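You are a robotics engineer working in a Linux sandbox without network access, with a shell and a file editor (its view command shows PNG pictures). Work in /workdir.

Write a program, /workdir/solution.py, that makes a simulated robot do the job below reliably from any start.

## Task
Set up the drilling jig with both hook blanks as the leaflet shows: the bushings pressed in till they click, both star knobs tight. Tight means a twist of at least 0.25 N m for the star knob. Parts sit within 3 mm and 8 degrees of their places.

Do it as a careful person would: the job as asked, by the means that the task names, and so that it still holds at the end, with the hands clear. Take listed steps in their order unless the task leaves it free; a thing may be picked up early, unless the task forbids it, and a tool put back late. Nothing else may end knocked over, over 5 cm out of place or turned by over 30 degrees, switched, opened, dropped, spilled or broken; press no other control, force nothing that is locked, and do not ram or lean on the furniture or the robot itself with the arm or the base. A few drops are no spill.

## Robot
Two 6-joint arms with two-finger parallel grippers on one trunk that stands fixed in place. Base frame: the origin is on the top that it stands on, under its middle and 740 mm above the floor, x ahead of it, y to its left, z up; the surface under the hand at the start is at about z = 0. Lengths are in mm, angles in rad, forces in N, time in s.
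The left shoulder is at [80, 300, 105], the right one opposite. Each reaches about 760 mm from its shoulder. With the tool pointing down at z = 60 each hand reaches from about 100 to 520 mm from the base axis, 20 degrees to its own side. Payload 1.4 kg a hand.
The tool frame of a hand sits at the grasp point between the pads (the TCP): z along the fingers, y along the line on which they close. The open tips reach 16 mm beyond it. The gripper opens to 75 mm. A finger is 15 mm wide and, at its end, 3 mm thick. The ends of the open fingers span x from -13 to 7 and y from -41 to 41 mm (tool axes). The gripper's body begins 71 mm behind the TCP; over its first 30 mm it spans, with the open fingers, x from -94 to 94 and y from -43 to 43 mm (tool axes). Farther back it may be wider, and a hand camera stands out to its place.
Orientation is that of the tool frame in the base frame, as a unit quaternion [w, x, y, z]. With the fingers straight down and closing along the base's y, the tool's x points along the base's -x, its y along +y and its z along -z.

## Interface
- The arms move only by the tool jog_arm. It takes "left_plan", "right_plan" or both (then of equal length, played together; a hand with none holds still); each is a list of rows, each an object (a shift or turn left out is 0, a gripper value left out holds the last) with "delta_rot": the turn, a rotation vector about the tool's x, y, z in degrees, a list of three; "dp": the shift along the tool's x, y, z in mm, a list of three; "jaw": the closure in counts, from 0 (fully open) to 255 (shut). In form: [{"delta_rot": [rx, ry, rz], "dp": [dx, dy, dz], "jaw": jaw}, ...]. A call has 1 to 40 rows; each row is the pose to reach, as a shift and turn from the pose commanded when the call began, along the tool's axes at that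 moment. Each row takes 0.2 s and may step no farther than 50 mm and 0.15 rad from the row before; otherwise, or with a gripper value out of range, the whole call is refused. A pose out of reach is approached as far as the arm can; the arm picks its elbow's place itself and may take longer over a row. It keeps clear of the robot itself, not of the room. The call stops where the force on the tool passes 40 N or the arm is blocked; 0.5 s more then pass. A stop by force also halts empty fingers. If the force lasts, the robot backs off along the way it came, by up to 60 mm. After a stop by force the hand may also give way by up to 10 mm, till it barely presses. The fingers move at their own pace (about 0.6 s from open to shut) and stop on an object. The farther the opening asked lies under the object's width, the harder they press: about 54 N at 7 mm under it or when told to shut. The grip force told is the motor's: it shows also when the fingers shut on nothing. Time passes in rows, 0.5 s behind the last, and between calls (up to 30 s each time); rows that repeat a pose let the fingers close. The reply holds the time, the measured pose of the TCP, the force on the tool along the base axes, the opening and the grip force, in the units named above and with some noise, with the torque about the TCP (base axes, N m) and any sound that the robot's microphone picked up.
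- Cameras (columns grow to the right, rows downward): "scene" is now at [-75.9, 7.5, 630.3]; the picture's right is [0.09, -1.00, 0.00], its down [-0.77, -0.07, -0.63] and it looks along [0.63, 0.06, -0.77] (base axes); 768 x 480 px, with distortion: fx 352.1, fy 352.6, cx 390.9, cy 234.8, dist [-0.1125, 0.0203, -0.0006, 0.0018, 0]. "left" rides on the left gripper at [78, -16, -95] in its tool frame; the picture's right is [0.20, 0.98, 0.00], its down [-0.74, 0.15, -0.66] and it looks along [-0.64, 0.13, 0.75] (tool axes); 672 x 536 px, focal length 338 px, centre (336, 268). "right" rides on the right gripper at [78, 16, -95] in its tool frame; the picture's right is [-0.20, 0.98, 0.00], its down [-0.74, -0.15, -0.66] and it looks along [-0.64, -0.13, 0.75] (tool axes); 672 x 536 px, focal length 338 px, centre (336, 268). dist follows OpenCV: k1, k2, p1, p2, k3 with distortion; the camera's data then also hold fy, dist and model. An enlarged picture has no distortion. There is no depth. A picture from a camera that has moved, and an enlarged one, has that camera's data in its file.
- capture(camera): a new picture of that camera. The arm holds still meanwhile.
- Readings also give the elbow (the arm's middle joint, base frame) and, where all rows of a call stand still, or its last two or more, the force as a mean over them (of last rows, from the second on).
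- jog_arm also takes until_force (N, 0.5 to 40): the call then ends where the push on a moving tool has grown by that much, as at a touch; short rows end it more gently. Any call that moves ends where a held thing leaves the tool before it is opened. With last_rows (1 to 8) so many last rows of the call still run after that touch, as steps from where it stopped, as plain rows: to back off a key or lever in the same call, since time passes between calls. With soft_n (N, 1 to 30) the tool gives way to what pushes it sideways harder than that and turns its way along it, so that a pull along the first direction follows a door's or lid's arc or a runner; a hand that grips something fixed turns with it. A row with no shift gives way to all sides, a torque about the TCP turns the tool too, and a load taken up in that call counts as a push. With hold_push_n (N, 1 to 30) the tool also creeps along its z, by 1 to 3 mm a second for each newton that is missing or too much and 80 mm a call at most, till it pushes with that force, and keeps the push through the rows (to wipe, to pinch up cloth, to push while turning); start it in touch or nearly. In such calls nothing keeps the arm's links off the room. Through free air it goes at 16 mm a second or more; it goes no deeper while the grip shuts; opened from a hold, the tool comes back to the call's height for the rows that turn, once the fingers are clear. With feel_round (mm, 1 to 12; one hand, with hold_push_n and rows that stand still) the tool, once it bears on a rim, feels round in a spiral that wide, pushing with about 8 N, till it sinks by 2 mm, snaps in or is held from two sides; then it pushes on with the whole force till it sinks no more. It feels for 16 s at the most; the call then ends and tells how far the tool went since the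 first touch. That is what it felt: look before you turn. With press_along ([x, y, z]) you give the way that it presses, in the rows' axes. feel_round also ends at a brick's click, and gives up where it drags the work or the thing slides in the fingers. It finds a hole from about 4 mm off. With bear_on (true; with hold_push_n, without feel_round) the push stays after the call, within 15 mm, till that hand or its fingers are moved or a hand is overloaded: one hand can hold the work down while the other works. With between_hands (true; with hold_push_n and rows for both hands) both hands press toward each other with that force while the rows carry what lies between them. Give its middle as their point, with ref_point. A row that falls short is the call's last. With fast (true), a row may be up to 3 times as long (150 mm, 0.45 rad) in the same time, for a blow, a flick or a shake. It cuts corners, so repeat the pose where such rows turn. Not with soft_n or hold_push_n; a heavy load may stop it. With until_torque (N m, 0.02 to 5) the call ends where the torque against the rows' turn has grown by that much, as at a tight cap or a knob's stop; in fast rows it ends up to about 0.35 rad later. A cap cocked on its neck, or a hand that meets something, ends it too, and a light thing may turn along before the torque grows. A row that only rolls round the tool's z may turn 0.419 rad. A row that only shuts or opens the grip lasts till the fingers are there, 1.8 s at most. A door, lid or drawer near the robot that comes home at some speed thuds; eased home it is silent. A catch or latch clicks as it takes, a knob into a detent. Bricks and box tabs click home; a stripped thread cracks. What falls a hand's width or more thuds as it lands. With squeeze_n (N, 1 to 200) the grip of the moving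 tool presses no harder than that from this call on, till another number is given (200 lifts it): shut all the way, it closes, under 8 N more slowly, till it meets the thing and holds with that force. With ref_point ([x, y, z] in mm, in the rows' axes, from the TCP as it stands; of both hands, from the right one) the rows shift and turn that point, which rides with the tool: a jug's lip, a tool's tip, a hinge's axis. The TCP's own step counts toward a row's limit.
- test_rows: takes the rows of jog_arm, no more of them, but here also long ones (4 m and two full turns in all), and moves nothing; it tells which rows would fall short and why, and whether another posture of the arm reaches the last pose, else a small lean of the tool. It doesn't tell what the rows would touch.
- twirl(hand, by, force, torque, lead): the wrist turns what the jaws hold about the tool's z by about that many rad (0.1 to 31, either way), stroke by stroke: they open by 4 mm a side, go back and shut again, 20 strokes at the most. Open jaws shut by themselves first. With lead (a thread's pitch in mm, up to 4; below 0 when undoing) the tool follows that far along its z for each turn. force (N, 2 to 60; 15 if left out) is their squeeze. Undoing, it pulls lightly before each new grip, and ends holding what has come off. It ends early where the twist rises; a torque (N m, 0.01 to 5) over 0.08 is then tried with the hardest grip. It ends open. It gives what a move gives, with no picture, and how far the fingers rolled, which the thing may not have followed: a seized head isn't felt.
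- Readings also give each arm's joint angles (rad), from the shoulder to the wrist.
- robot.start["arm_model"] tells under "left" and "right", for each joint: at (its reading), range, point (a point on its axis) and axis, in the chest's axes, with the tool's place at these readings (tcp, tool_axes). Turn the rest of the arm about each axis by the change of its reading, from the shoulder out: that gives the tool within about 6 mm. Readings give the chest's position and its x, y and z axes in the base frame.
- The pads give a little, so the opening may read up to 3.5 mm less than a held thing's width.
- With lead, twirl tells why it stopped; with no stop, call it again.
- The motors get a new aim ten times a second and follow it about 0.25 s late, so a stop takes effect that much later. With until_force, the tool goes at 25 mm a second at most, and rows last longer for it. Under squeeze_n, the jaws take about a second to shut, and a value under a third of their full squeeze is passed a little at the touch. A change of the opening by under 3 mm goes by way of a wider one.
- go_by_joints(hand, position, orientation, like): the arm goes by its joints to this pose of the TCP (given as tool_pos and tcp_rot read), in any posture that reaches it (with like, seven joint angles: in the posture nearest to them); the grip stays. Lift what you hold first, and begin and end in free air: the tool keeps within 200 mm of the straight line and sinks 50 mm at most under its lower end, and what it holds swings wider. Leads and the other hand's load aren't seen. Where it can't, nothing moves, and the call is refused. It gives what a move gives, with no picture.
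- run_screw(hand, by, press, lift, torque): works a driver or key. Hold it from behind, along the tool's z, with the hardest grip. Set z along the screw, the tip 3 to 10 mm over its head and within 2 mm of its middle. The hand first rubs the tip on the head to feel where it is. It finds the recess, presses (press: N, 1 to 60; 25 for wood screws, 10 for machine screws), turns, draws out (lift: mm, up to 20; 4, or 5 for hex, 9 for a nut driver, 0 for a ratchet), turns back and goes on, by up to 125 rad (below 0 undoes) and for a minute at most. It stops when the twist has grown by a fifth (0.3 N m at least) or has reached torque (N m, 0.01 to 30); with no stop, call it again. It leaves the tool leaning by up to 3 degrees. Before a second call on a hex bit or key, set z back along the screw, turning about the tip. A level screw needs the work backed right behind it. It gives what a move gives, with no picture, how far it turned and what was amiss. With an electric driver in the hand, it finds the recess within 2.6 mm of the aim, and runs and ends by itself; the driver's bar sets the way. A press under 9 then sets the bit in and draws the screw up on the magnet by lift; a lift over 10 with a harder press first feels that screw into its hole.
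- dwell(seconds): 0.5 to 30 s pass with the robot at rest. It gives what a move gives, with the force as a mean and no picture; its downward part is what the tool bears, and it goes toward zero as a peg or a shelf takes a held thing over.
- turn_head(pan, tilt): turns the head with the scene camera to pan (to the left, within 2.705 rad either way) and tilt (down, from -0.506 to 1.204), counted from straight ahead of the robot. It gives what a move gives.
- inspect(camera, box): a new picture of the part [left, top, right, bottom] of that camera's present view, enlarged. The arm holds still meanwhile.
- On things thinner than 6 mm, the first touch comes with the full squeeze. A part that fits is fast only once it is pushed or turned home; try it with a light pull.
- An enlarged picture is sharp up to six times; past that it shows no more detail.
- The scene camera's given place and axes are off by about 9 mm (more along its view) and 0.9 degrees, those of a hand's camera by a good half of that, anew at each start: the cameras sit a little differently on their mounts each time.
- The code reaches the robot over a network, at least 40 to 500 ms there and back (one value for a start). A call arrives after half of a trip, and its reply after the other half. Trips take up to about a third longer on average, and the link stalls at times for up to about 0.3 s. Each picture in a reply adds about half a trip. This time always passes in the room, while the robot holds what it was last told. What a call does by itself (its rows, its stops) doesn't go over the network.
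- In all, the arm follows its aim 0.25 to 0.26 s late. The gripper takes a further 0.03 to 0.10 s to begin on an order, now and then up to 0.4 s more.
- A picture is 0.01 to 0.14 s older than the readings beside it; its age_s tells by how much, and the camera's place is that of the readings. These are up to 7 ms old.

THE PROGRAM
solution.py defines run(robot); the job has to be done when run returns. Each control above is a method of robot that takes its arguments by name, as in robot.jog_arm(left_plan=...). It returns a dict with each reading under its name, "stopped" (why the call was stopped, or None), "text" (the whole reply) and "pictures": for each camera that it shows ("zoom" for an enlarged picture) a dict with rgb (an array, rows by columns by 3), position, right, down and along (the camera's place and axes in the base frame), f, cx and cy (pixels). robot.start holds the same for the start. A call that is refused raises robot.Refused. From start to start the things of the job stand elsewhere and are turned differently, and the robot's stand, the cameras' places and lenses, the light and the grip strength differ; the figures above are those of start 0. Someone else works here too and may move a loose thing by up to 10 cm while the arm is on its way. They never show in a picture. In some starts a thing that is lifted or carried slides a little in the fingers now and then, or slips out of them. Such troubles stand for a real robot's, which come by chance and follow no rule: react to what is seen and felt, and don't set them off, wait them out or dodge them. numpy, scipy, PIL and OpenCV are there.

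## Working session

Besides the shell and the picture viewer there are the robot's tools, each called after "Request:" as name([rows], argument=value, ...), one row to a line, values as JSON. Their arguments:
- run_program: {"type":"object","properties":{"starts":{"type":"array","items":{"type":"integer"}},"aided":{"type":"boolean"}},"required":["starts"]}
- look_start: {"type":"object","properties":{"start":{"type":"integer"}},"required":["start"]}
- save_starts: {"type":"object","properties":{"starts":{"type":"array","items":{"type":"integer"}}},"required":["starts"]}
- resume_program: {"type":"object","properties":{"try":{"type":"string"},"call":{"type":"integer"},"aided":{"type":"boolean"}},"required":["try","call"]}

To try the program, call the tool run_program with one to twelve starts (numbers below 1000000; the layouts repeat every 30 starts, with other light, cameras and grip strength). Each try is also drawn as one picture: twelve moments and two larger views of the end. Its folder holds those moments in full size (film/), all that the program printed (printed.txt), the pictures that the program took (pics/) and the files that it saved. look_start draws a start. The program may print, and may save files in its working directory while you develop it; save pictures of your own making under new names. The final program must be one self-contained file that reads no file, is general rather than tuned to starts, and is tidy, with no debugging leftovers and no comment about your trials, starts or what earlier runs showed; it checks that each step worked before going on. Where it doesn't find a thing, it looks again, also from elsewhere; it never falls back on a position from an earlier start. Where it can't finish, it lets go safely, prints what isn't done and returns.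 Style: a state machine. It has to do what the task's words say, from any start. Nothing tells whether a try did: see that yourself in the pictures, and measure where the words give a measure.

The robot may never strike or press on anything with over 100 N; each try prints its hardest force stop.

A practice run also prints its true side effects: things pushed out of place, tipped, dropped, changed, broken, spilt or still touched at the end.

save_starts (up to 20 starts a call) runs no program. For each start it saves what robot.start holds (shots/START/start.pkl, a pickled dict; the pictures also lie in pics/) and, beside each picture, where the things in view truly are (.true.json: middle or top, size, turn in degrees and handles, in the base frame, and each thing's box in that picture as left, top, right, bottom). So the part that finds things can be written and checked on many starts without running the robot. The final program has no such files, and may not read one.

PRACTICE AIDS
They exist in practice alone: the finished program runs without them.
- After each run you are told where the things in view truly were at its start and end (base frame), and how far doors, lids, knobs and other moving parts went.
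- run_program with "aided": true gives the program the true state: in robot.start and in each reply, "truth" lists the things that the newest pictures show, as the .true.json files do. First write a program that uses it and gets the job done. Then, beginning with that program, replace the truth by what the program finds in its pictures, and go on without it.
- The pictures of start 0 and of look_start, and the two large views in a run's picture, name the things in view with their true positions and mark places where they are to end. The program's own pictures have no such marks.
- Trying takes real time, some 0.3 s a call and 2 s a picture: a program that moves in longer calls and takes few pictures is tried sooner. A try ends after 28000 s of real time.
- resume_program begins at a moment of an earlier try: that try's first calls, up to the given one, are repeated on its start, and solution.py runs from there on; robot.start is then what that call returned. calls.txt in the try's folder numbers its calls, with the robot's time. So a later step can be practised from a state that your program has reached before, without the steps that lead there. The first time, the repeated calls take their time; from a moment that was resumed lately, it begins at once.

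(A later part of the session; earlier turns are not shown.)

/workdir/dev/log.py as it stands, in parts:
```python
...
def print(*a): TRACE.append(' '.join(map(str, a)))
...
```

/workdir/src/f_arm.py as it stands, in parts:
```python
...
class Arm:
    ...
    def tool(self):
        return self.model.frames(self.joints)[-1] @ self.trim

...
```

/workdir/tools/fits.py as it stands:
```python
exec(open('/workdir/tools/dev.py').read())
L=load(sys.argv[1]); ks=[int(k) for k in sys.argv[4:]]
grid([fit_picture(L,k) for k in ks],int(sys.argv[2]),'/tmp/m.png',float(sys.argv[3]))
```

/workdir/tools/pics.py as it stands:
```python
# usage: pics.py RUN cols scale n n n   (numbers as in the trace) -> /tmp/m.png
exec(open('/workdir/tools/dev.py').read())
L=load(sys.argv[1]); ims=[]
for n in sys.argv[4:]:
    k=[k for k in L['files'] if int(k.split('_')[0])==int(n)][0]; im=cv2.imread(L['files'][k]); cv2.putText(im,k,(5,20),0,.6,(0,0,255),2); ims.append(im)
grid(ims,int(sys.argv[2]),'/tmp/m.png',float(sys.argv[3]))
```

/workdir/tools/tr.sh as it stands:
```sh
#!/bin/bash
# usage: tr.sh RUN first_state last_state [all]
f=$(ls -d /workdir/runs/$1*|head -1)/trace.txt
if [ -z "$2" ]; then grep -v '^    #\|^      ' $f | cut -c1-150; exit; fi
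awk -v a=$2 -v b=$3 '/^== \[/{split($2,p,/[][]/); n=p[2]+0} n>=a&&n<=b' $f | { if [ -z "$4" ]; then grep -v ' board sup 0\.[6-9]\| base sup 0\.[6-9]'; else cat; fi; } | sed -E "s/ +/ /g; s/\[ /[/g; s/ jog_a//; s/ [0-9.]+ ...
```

```bash
cd /workdir; grep -B4 -A3 'heard: pop' runs/018_start*/trace.txt | sed -E "s/ +/ /g; s/; the commanded pose.*//; s/^runs.018_//; s/.trace.txt//" | cut -c1-170; cat > tools/twist.py <<'E'
import re,sys,glob
for f in sorted(glob.glob(f'/workdir/runs/{sys.argv[1]}*/trace.txt')):
    print(f.split('/')[-2]); line=''; on=False
    for l in open(f):
        if l.startswith('=='):
            if line: print('  ',line)
            on='TIGHTEN' in l or 'RUN_DOWN' in l; line=l.split()[5][:3]+' ' if on else ''; rd='RUN_DOWN' in l
        m=re.match(r' +#\d+ t\S+ jog_a (\w) n(\d+) (.*?)tool.*Tz (\S+) w (\S+) \S+ (.*)',l)
        if on and m and float(m[5])<45:
            if 'until_torque' in m[3]: line+=(f"{float(m[4])*100:.0f} " if rd else f"[{m[1]}{m[2]}{'!'+m[6].split()[3] if 'stopped' in m[6] else ''}:{float(m[4])*100:.0f}] ")
            elif not rd: line+=f"{float(m[4])*100:.0f} "
        if on and l.startswith(' knob'): p=l.split(); line+=f"=> {p[1]} {float(p[3]):.1f} {p[4]} z{l.split()[-1].strip(']')}"
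E
python tools/twist.py 018 | cut -c1-330
```

```text
start16- misfit [3.4 0.7]
start16- fit530 217_left.png board sup 0.69 n1150 [ 1.46 0.8 -1.47] [0.03 0.25 0.18] 0.2s
start16- fit531 217_left.png drill bushing 1 sup 0.60 n70 [ 0.16 -0.09 -0.3 ] [-0.19 -0.49 -0.04] 0.1s
start16- misfit [1.7 2.5]
start16: #217 t417.9 jog_a l n6 {'hold_push_n': 10} tool [ 3.37 -44.62 73.5 ] F [-4.7, -3.0, 10.2] Tz 0.02 w 16.3 56.3 heard: pop
start16- #218 t419.8 jog_a l n6 {'hold_push_n': 18} tool [ 3.52 -44.46 71.36] F [-9.2, 0.4, 16.8] Tz 0.13 w 16.3 56.1 heard: snap
start16- #219 t421.5 jog_a l n5 {'hold_push_n': 1.5} tool [ 4.04 -44.78 74.66] F [-4.4, 3.5, 5.2] Tz 0.01 w 16.3 55.8 
start16: #220 t422.6 jog_a l n1 tool [ 5.66 -47.68 75.2 ] F [-3.3, 1.2, 5.1] Tz 0.02 w 31.4 0.1 heard: pop
start16- #221 t424.0 jog_a l n3 tool [ 3.62 -45.64 87.02] F [-1.2, 3.8, -1.6] Tz 0.02 w 31.4 0.0 
start16- #222 t424.9 jog_a l n1 tool [ 3.12 -45.45 105.64] F [-0.8, 2.8, -1.7] Tz 0.01 w 31.4 0.0 
start16-== [52] call 222 t425 CHECK left bushing 
018_start0
   RUN 8 7 -5 8 6 7 6 8 7 -9 9 9 -9 5 8 9 => left 32.2 False z72.07
   RUN 9 6 5 4 -5 12 7 -6 8 8 -3 4 7 -6 4 7 7 => right 32.1 False z71.94
   TIG 8 [r22:7] [r9:7] -3 [r23:72] [r8!3:-8] 9 32 46 64 => right 7.3 True z70.07
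   TIG -3 [l22:21] [l9:27] -7 [l23!4:-6] 12 23 25 19 24 26 25 24 26 25 1 [l22!10:-6] 15 28 29 63 => left 5.6 True z70.45
   TIG -5 [l22!2:-21] 4 27 39 68 => right 0.0 True z70.75
   TIG 
018_start13
018_start14
   RUN 6 3 -3 6 8 8 5 10 6 7 8 7 6 -5 13 8 8 => left 32.2 False z73.13
   RUN 6 4 8 10 11 => left 8.6 False z70.27
018_start16
   RUN 2 3 6 8 9 2 8 5 5 8 2 8 6 6 7 5 5 => left 32.2 False z72.28
   RUN 7 3 3 
   RUN 5 6 2 10 10 6 4 13 8 8 9 7 7 3 8 => right 28.3 False z71.16
   TIG 4 [r22!13:-4] 15 24 37 37 44 35 50 44 47 53 -13 [r23!22:0] 4 3 3 6 -1 6 1 1 1 3 -9 [r22!2:-15] 0 40 66 => right 4.6 True z70.96
   TIG -1 [l22:21] [l9:29] 6 [l23!3:-21] 6 31 29 35 33 35 35 37 35 31 -4 [l23!20:-3] 2 2 2 4 5 2 3 0 -1 5 1 [l22!3:-14] 19 29 43 60 86 => left 7.2 True z70.92
   TIG -11 [r22!2:-10] 15 32 76 => right 0.0 True z70.34
   TIG 
018_start2
   RUN 11 
   RUN 8 8 8 8 -7 10 12 -7 7 4 6 3 -5 6 9 3 => left 32.2 False z
018_start4
   RUN 4 3 -6 5 7 6 8 -5 3 8 -9 7 3 6 1 => left 32.2 False z71.23
   RUN 4 6 8 9 7 10 5 3 11 6 5 9 9 5 9 6 3 => right 32.2 False z
   TIG -1 [r22:9] [r9:6] 4 [r23!14:-14] 13 25 58 58 56 58 62 => right 5.9 True z71.09
   TIG -1 [l22:18] 
   TIG 4 [l22:24] 
   TIG 0 [l22!3:0] 21 24 36 57 86 => left 0.1 True z70.45
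   TIG 
018_start8
   RUN 9 7 5 9 -2 2 6 4 8 6 6 4 5 4 4 12 => left 32.2 False z71.79
   RUN 11 5 8 3 7 8 4 9 3 6 9 9 10 5 10 7 5 => right 32.2 False z71.45
   TIG -3 [r22:7] 
   TIG -2 [r22!13:-10] 12 27 31 36 39 40 43 58 50 52 -3 [r23!17:-1] 4 5 3 5 3 -3 6 5 -1 3 9 [r22!2:-25] 9 27 63 => right 4.1 True z70.99
   TIG 1 [l22:25] 
   TIG 4 [l22!17:-1] 34 50 75 => left 2.1 True z71.71
   TIG 11 [r22!2:-7] 24 56 73 => right 0.0 True z69.92
   TIG 
018_start9
   RUN 8 9 6 8 -8 8 4 5 7 10 6 7 7 6 6 8 => left 32.2 False z71.84
   RUN 10 7 -10 6 8 9 
   RUN 4 
   RUN 7 7 -3 12 
   RUN 9 
   RUN 10 
   RUN 7 
   RUN 4 
   RUN -11 -40 => right 2.7 True z70.39
   TIG 1 [r22!2:-40] -1 31 54 60 83 => right 0.1 True z70.55
   TIG 0 [l22:19] [l9:24] -3 [l23!20:0] 4 4 3 5 2 4 0 4 2 -3 -1 [l22!2:-5] 18 20 33 62 => left 6.8 True z70.64
   TIG 2 [r22!2:-10] 20 50 89 => right 0.0 True z
   TIG 
```

```bash
cd /workdir; bash tools/tr.sh 018_start2 | tail -42 | cut -c1-120; echo; bash tools/tr.sh 018_start16 | grep -n 'bushing' | tail -32 | cut -c1-100 | head -0; grep -n 'heard' runs/018_start16/trace.txt | sed -E "s/ +/ /g" | cut -c1-170; grep -h 'fall short\|out of reach' runs/018_start*/trace.txt | sed -E "s/ +/ /g" | cut -c1-260
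```

```text
run_down: jog_arm was refused: row 1 steps farther than a row can; nothing moved
== [57] call 234 t418 RECOVER left knob 
== [58] call 236 t421 SURVEY left knob 
== [59] call 240 t425 CHOOSE left knob 
== [60] call 240 t425 RUN_DOWN left knob 
 knob left knob 32.20132469929538 False counted 71.3978817651665 seen [ 9.71 98.67 71.7 ]
== [61] call 328 t600 CHOOSE left knob 
== [62] call 328 t600 APPROACH right knob right lean -1 cost 30.1 final False
== [63] call 332 t610 APPROACH right knob right lean -22 cost 23.7 final False
== [64] call 335 t617 GRASP right knob right lean -22 cost 22.9 final False
== [65] call 342 t632 CARRY right knob 
== [66] call 344 t640 SET_DOWN right knob 
== [67] call 350 t645 CHOOSE right knob 
== [68] call 350 t645 APPROACH right knob right lean 0 cost 0.7 final True
== [69] call 354 t652 GRASP right knob right lean -7 cost 0.6 final True
== [70] call 356 t659 APPROACH right knob right lean -7 cost 0.6 final True
== [71] call 359 t661 GRASP right knob right lean -7 cost 0.3 final True
== [72] call 361 t668 APPROACH right knob right lean -7 cost 0.3 final True
== [73] call 364 t670 GRASP right knob right lean -7 cost 0.4 final True
== [74] call 366 t677 APPROACH right knob right lean -7 cost 0.4 final True
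== [75] call 369 t678 GRASP right knob right lean -7 cost 0.5 final True
== [76] call 371 t685 APPROACH right knob right lean -7 cost 0.5 final True
== [77] call 374 t687 GRASP right knob right lean -7 cost 0.5 final True
== [78] call 376 t694 APPROACH right knob right lean -7 cost 0.5 final True
== [79] call 379 t696 GRASP right knob right lean -7 cost 1.2 final True
== [80] call 381 t702 APPROACH right knob right lean -7 cost 1.2 final True
== [81] call 384 t704 GRASP right knob right lean -8 cost 2.4 final True
== [82] call 386 t711 APPROACH right knob right lean -8 cost 2.4 final True
== [83] call 389 t713 GRASP right knob right lean -8 cost 1.1 final True
== [84] call 391 t720 APPROACH right knob right lean -8 cost 1.1 final True
== [85] call 394 t722 GRASP right knob right lean -8 cost 1.0 final True
== [86] call 396 t729 APPROACH right knob right lean -8 cost 1.0 final True
== [87] call 399 t730 GRASP right knob right lean -7 cost 1.1 final True
== [88] call 401 t738 APPROACH right knob right lean -7 cost 1.1 final True
== [89] call 404 t740 GRASP right knob right lean -7 cost 1.2 final True
== [90] call 406 t746 APPROACH right knob right lean -7 cost 1.2 final True
== [91] call 409 t748 GRASP right knob right lean -8 cost 0.3 final True
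== [92] call 411 t755 GIVE_UP right knob 
== [93] call 411 t755 FINISH right knob 
Not done: the left knob is not tight; the right knob is not in place.
left errors [-11.26   8.29  -2.71] [ 0.39 -1.25 -0.01  0.43 -0.58  0.03  1.68 -1.13] mount [ 70.6  -11.68 -83.58]
right errors [-1.27  8.63  1.04] [-0.   -0.98  0.3   1.    0.24  0.78  0.12 -0.33] mount [  78.92   14.76 -101.12]

361: #217 t417.9 jog_a l n6 {'hold_push_n': 10} tool [ 3.37 -44.62 73.5 ] F [-4.7, -3.0, 10.2] Tz 0.02 w 16.3 56.3 heard: pop
362: #218 t419.8 jog_a l n6 {'hold_push_n': 18} tool [ 3.52 -44.46 71.36] F [-9.2, 0.4, 16.8] Tz 0.13 w 16.3 56.1 heard: snap
364: #220 t422.6 jog_a l n1 tool [ 5.66 -47.68 75.2 ] F [-3.3, 1.2, 5.1] Tz 0.02 w 31.4 0.1 heard: pop
399: #242 t463.3 jog_a r n19 {'hold_push_n': 1.5} tool [ 9.96 42.02 77.52] F [-2.0, -0.7, -0.8] Tz -0.06 w 16.7 55.9 heard: snap
 #418 t798.3 jog_a r n12 tool [-246.5 31.08 217.22] F [0.4, 0.1, 0.8] Tz -0.01 w 75.0 0.0 right hand out of reach, approached as far as the arm can: row 10 (row 10: the arm would meet the robot's body; short by 32.0 mm and 0.07 rad)
 #264 t472.1 jog_a r n37 tool [-56.2 256.51 286.8 ] F [-1.5, -4.1, -2.2] Tz 0.03 w 37.2 54.9 right hand out of reach, approached as far as the arm can: row 31 (row 31: the arm would meet the other arm; short by 29.0 mm and 0.035 rad)
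 #266 t473.8 jog_a r n31 tool [-55.45 258.03 291.3 ] F [-0.2, -1.7, -1.1] Tz 0.01 w 37.2 55.0 right hand out of reach, approached as far as the arm can: row 1 (row 1: the arm would meet the other arm; short by 10.0 mm and 0.0 rad)
```

```bash
cd /workdir; bash tools/tr.sh 018_start2 68 72 | cut -c1-170; sed -n 348,375p runs/018_start16/trace.txt | sed -E "s/ +/ /g" | grep -v 'fit[0-9]* .* \(board\|base\)' | cut -c1-150; python tools/fits.py 018_start2 3 0.65 $(bash tools/tr.sh 018_start2 69 73 all | grep -o 'fit[0-9]* [0-9]* star' | sed 's/fit//; s/ .*//' | head -3)
```

```text
== [68] call 350 t645 APPROACH right knob right lean 0 cost 0.7 final True
 #351 t650.9 r n24 tool [-20.72 204.44 109.35] F [-0.5, -3.2, -0.5] Tz -0.04 w 52.5 0.1 
 #352 t652.2 r n3 tool [-28.04 220.27 101.57] F [-1.0, -0.2, 1.2] Tz -0.04 w 52.5 0.0 
 find43 354 star knob 2.0s | 0.82 [-31.4 219.5 23.5] t0 y-0
 find44 355 star knob 2.5s | 0.55 [-31.2 219.6 23.5] t0 y71
== [69] call 354 t652 GRASP right knob right lean -7 cost 0.6 final True
 #355 t658.8 r n2 tool [-33.81 218.35 61.14] F [1.1, 5.8, 0.7] Tz 0.03 w 52.5 0.2 
 fit838 357 star knob 1 sup 0.30 n140 [-1.61 1.56 1.32] [0.08 -0.13 0.39]
== [70] call 356 t659 APPROACH right knob right lean -7 cost 0.6 final True
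 #357 t660.8 r n3 tool [-33.33 219.51 97.49] F [0.4, 3.9, 2.0] Tz 0.02 w 52.5 0.0 
 find45 359 star knob 2.2s | 0.83 [-31.3 219.5 23.5] t0 y71
 find46 360 star knob 2.7s | 0.49 [-31. 219.6 23.4] t0 y-1
== [71] call 359 t661 GRASP right knob right lean -7 cost 0.3 final True
 #360 t667.8 r n2 tool [-31.18 218.93 63.69] F [-0.2, 2.4, 0.3] Tz 0.01 w 52.5 0.1 
 fit882 362 star knob 1 sup 0.36 n135 [-0.48 0.24 -0.35] [-0.05 -0.12 0.19]
== [72] call 361 t668 APPROACH right knob right lean -7 cost 0.3 final True
 #362 t669.7 r n3 tool [-32.01 220.35 97.86] F [0.0, 1.9, 0.9] Tz 0.03 w 52.5 0.0 
 find47 364 star knob 2.2s | 0.86 [-31.2 219.6 23.5] t0 y71
 find48 365 star knob 2.6s | 0.44 [-31.2 219.5 23.6] t0 y-0
 fit526 212_left.png guide bar 0 sup 0.96 n308 [-0.05 1. 0.01] [-0. 0. 0.12] 0.1s
 fit527 213_zoom.png drill bushing 1 sup 0.70 n71 [-0.14 0.07 0.28] [-0.3 0.03 -0.16] 0.1s
 #213 t411.5 jog_a l n19 {'hold_push_n': 1.5} tool [ 3.12 -45.2 76.17] F [-0.5, -1.5, 3.4] Tz -0.02 w 16.3 56.0 
 fit529 215_left.png drill bushing 1 sup 0.61 n67 [ 0.16 -0.11 -0.16] [-0.14 -0.43 -0.03] 0.1s
 misfit [1.2 2.4]
 #215 t415.4 jog_a l n13 {'hold_push_n': 4} tool [ 3.73 -44.46 75.33] F [-1.8, -2.7, 5.9] Tz 0.01 w 16.3 56.2 
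 misfit [3.4 0.7]
 fit531 217_left.png drill bushing 1 sup 0.60 n70 [ 0.16 -0.09 -0.3 ] [-0.19 -0.49 -0.04] 0.1s
 misfit [1.7 2.5]
 #217 t417.9 jog_a l n6 {'hold_push_n': 10} tool [ 3.37 -44.62 73.5 ] F [-4.7, -3.0, 10.2] Tz 0.02 w 16.3 56.3 heard: pop
 #218 t419.8 jog_a l n6 {'hold_push_n': 18} tool [ 3.52 -44.46 71.36] F [-9.2, 0.4, 16.8] Tz 0.13 w 16.3 56.1 heard: snap
 #219 t421.5 jog_a l n5 {'hold_push_n': 1.5} tool [ 4.04 -44.78 74.66] F [-4.4, 3.5, 5.2] Tz 0.01 w 16.3 55.8 
 #220 t422.6 jog_a l n1 tool [ 5.66 -47.68 75.2 ] F [-3.3, 1.2, 5.1] Tz 0.02 w 31.4 0.1 heard: pop
 #221 t424.0 jog_a l n3 tool [ 3.62 -45.64 87.02] F [-1.2, 3.8, -1.6] Tz 0.02 w 31.4 0.0 
 #222 t424.9 jog_a l n1 tool [ 3.12 -45.45 105.64] F [-0.8, 2.8, -1.7] Tz 0.01 w 31.4 0.0 
== [52] call 222 t425 CHECK left bushing 
 fit534 224_left.png guide bar 0 sup 0.94 n287 [1.13 1.64 0.01] [ 0. 0. -0.] 0.1s
 fit535 225_zoom.png drill bushing 1 sup 0.84 n122 [0.95 1.3 1.63] [-4.56 0.95 0.18] 0.1s
 misfit [1.3 2.5]
== [53] call 224 t425 CHOOSE left bushing 
== [54] call 224 t425 APPROACH right bushing right lean -7 cost 1.3 final True
 #225 t432.1 jog_a l n26 tool [130.13 340.14 356.44] F [2.5, -0.5, 2.7] Tz -0.03 w 74.9 0.0 
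```

View /tmp/m.png

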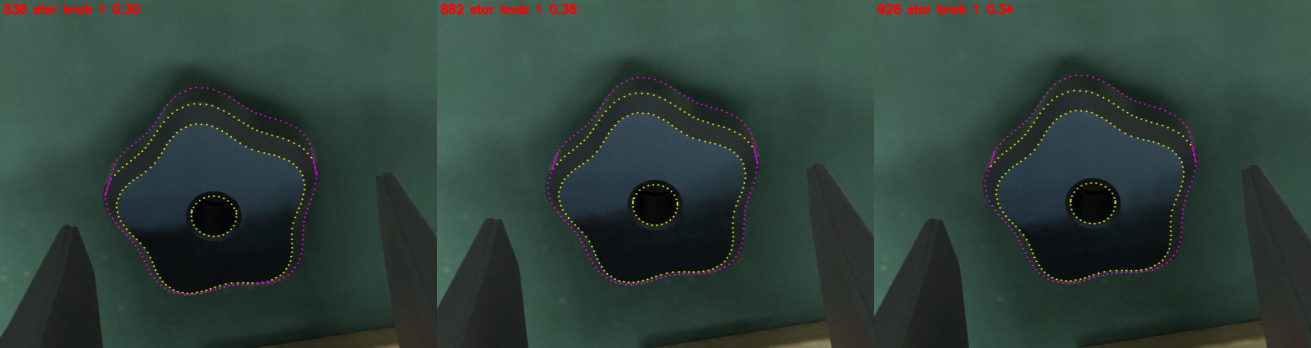

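```bash
cd /workdir; python tools/pics.py 018_start14 3 0.66 360 362 364 365 375 376
```

```text
(no output)
```

View /tmp/m.png

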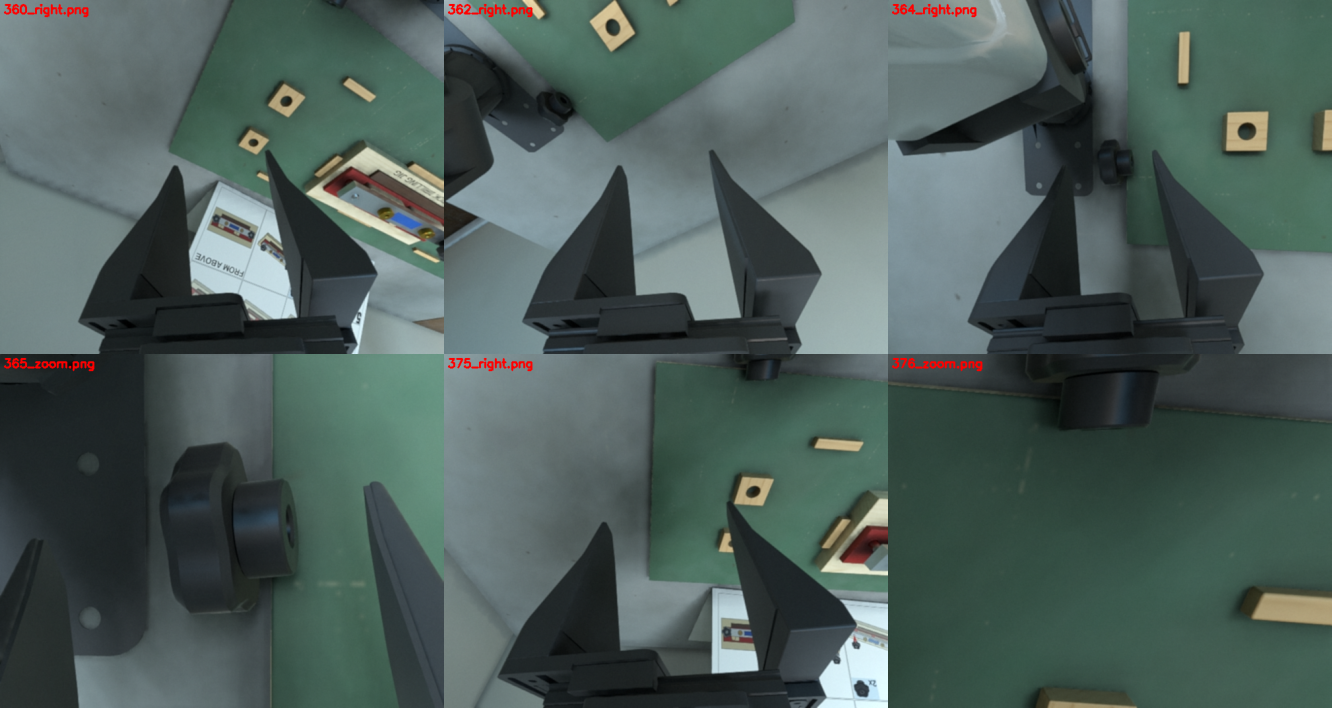

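```bash
cd /workdir; wc -l src/*.py tools/*.py; ls; ls runs 2>/dev/null | tail -20
```

```text
   105 src/a_math.py
   121 src/b_shape.py
   247 src/c_models.py
   267 src/d_vision.py
    77 src/e_world.py
   309 src/f_arm.py
   136 src/g_plan.py
   168 src/h_find.py
   169 src/i_sight.py
   437 src/j_job.py
    27 tools/att.py
     6 tools/build.py
    69 tools/bundle.py
    35 tools/dev.py
   102 tools/fake.py
    17 tools/finds.py
    54 tools/fingerfit.py
     3 tools/fits.py
    44 tools/geom.py
    23 tools/kincheck.py
    35 tools/kinfit.py
    38 tools/kinfit2.py
    15 tools/mont.py
     6 tools/pics.py
    25 tools/plantest.py
     6 tools/resume.py
    14 tools/state.py
     6 tools/sub.py
    11 tools/summ.py
    18 tools/survey.py
    12 tools/twist.py
  2602 total
dev
exp
pics
runs
shots
solution.py
src
src_old
start0
tools
view
015_start4
015_start8
016_start0
016_start13
016_start14
016_start16
016_start2
016_start4
016_start8
016_start9
017_start0
017_start8
018_start0
018_start13
018_start14
018_start16
018_start2
018_start4
018_start8
018_start9
```

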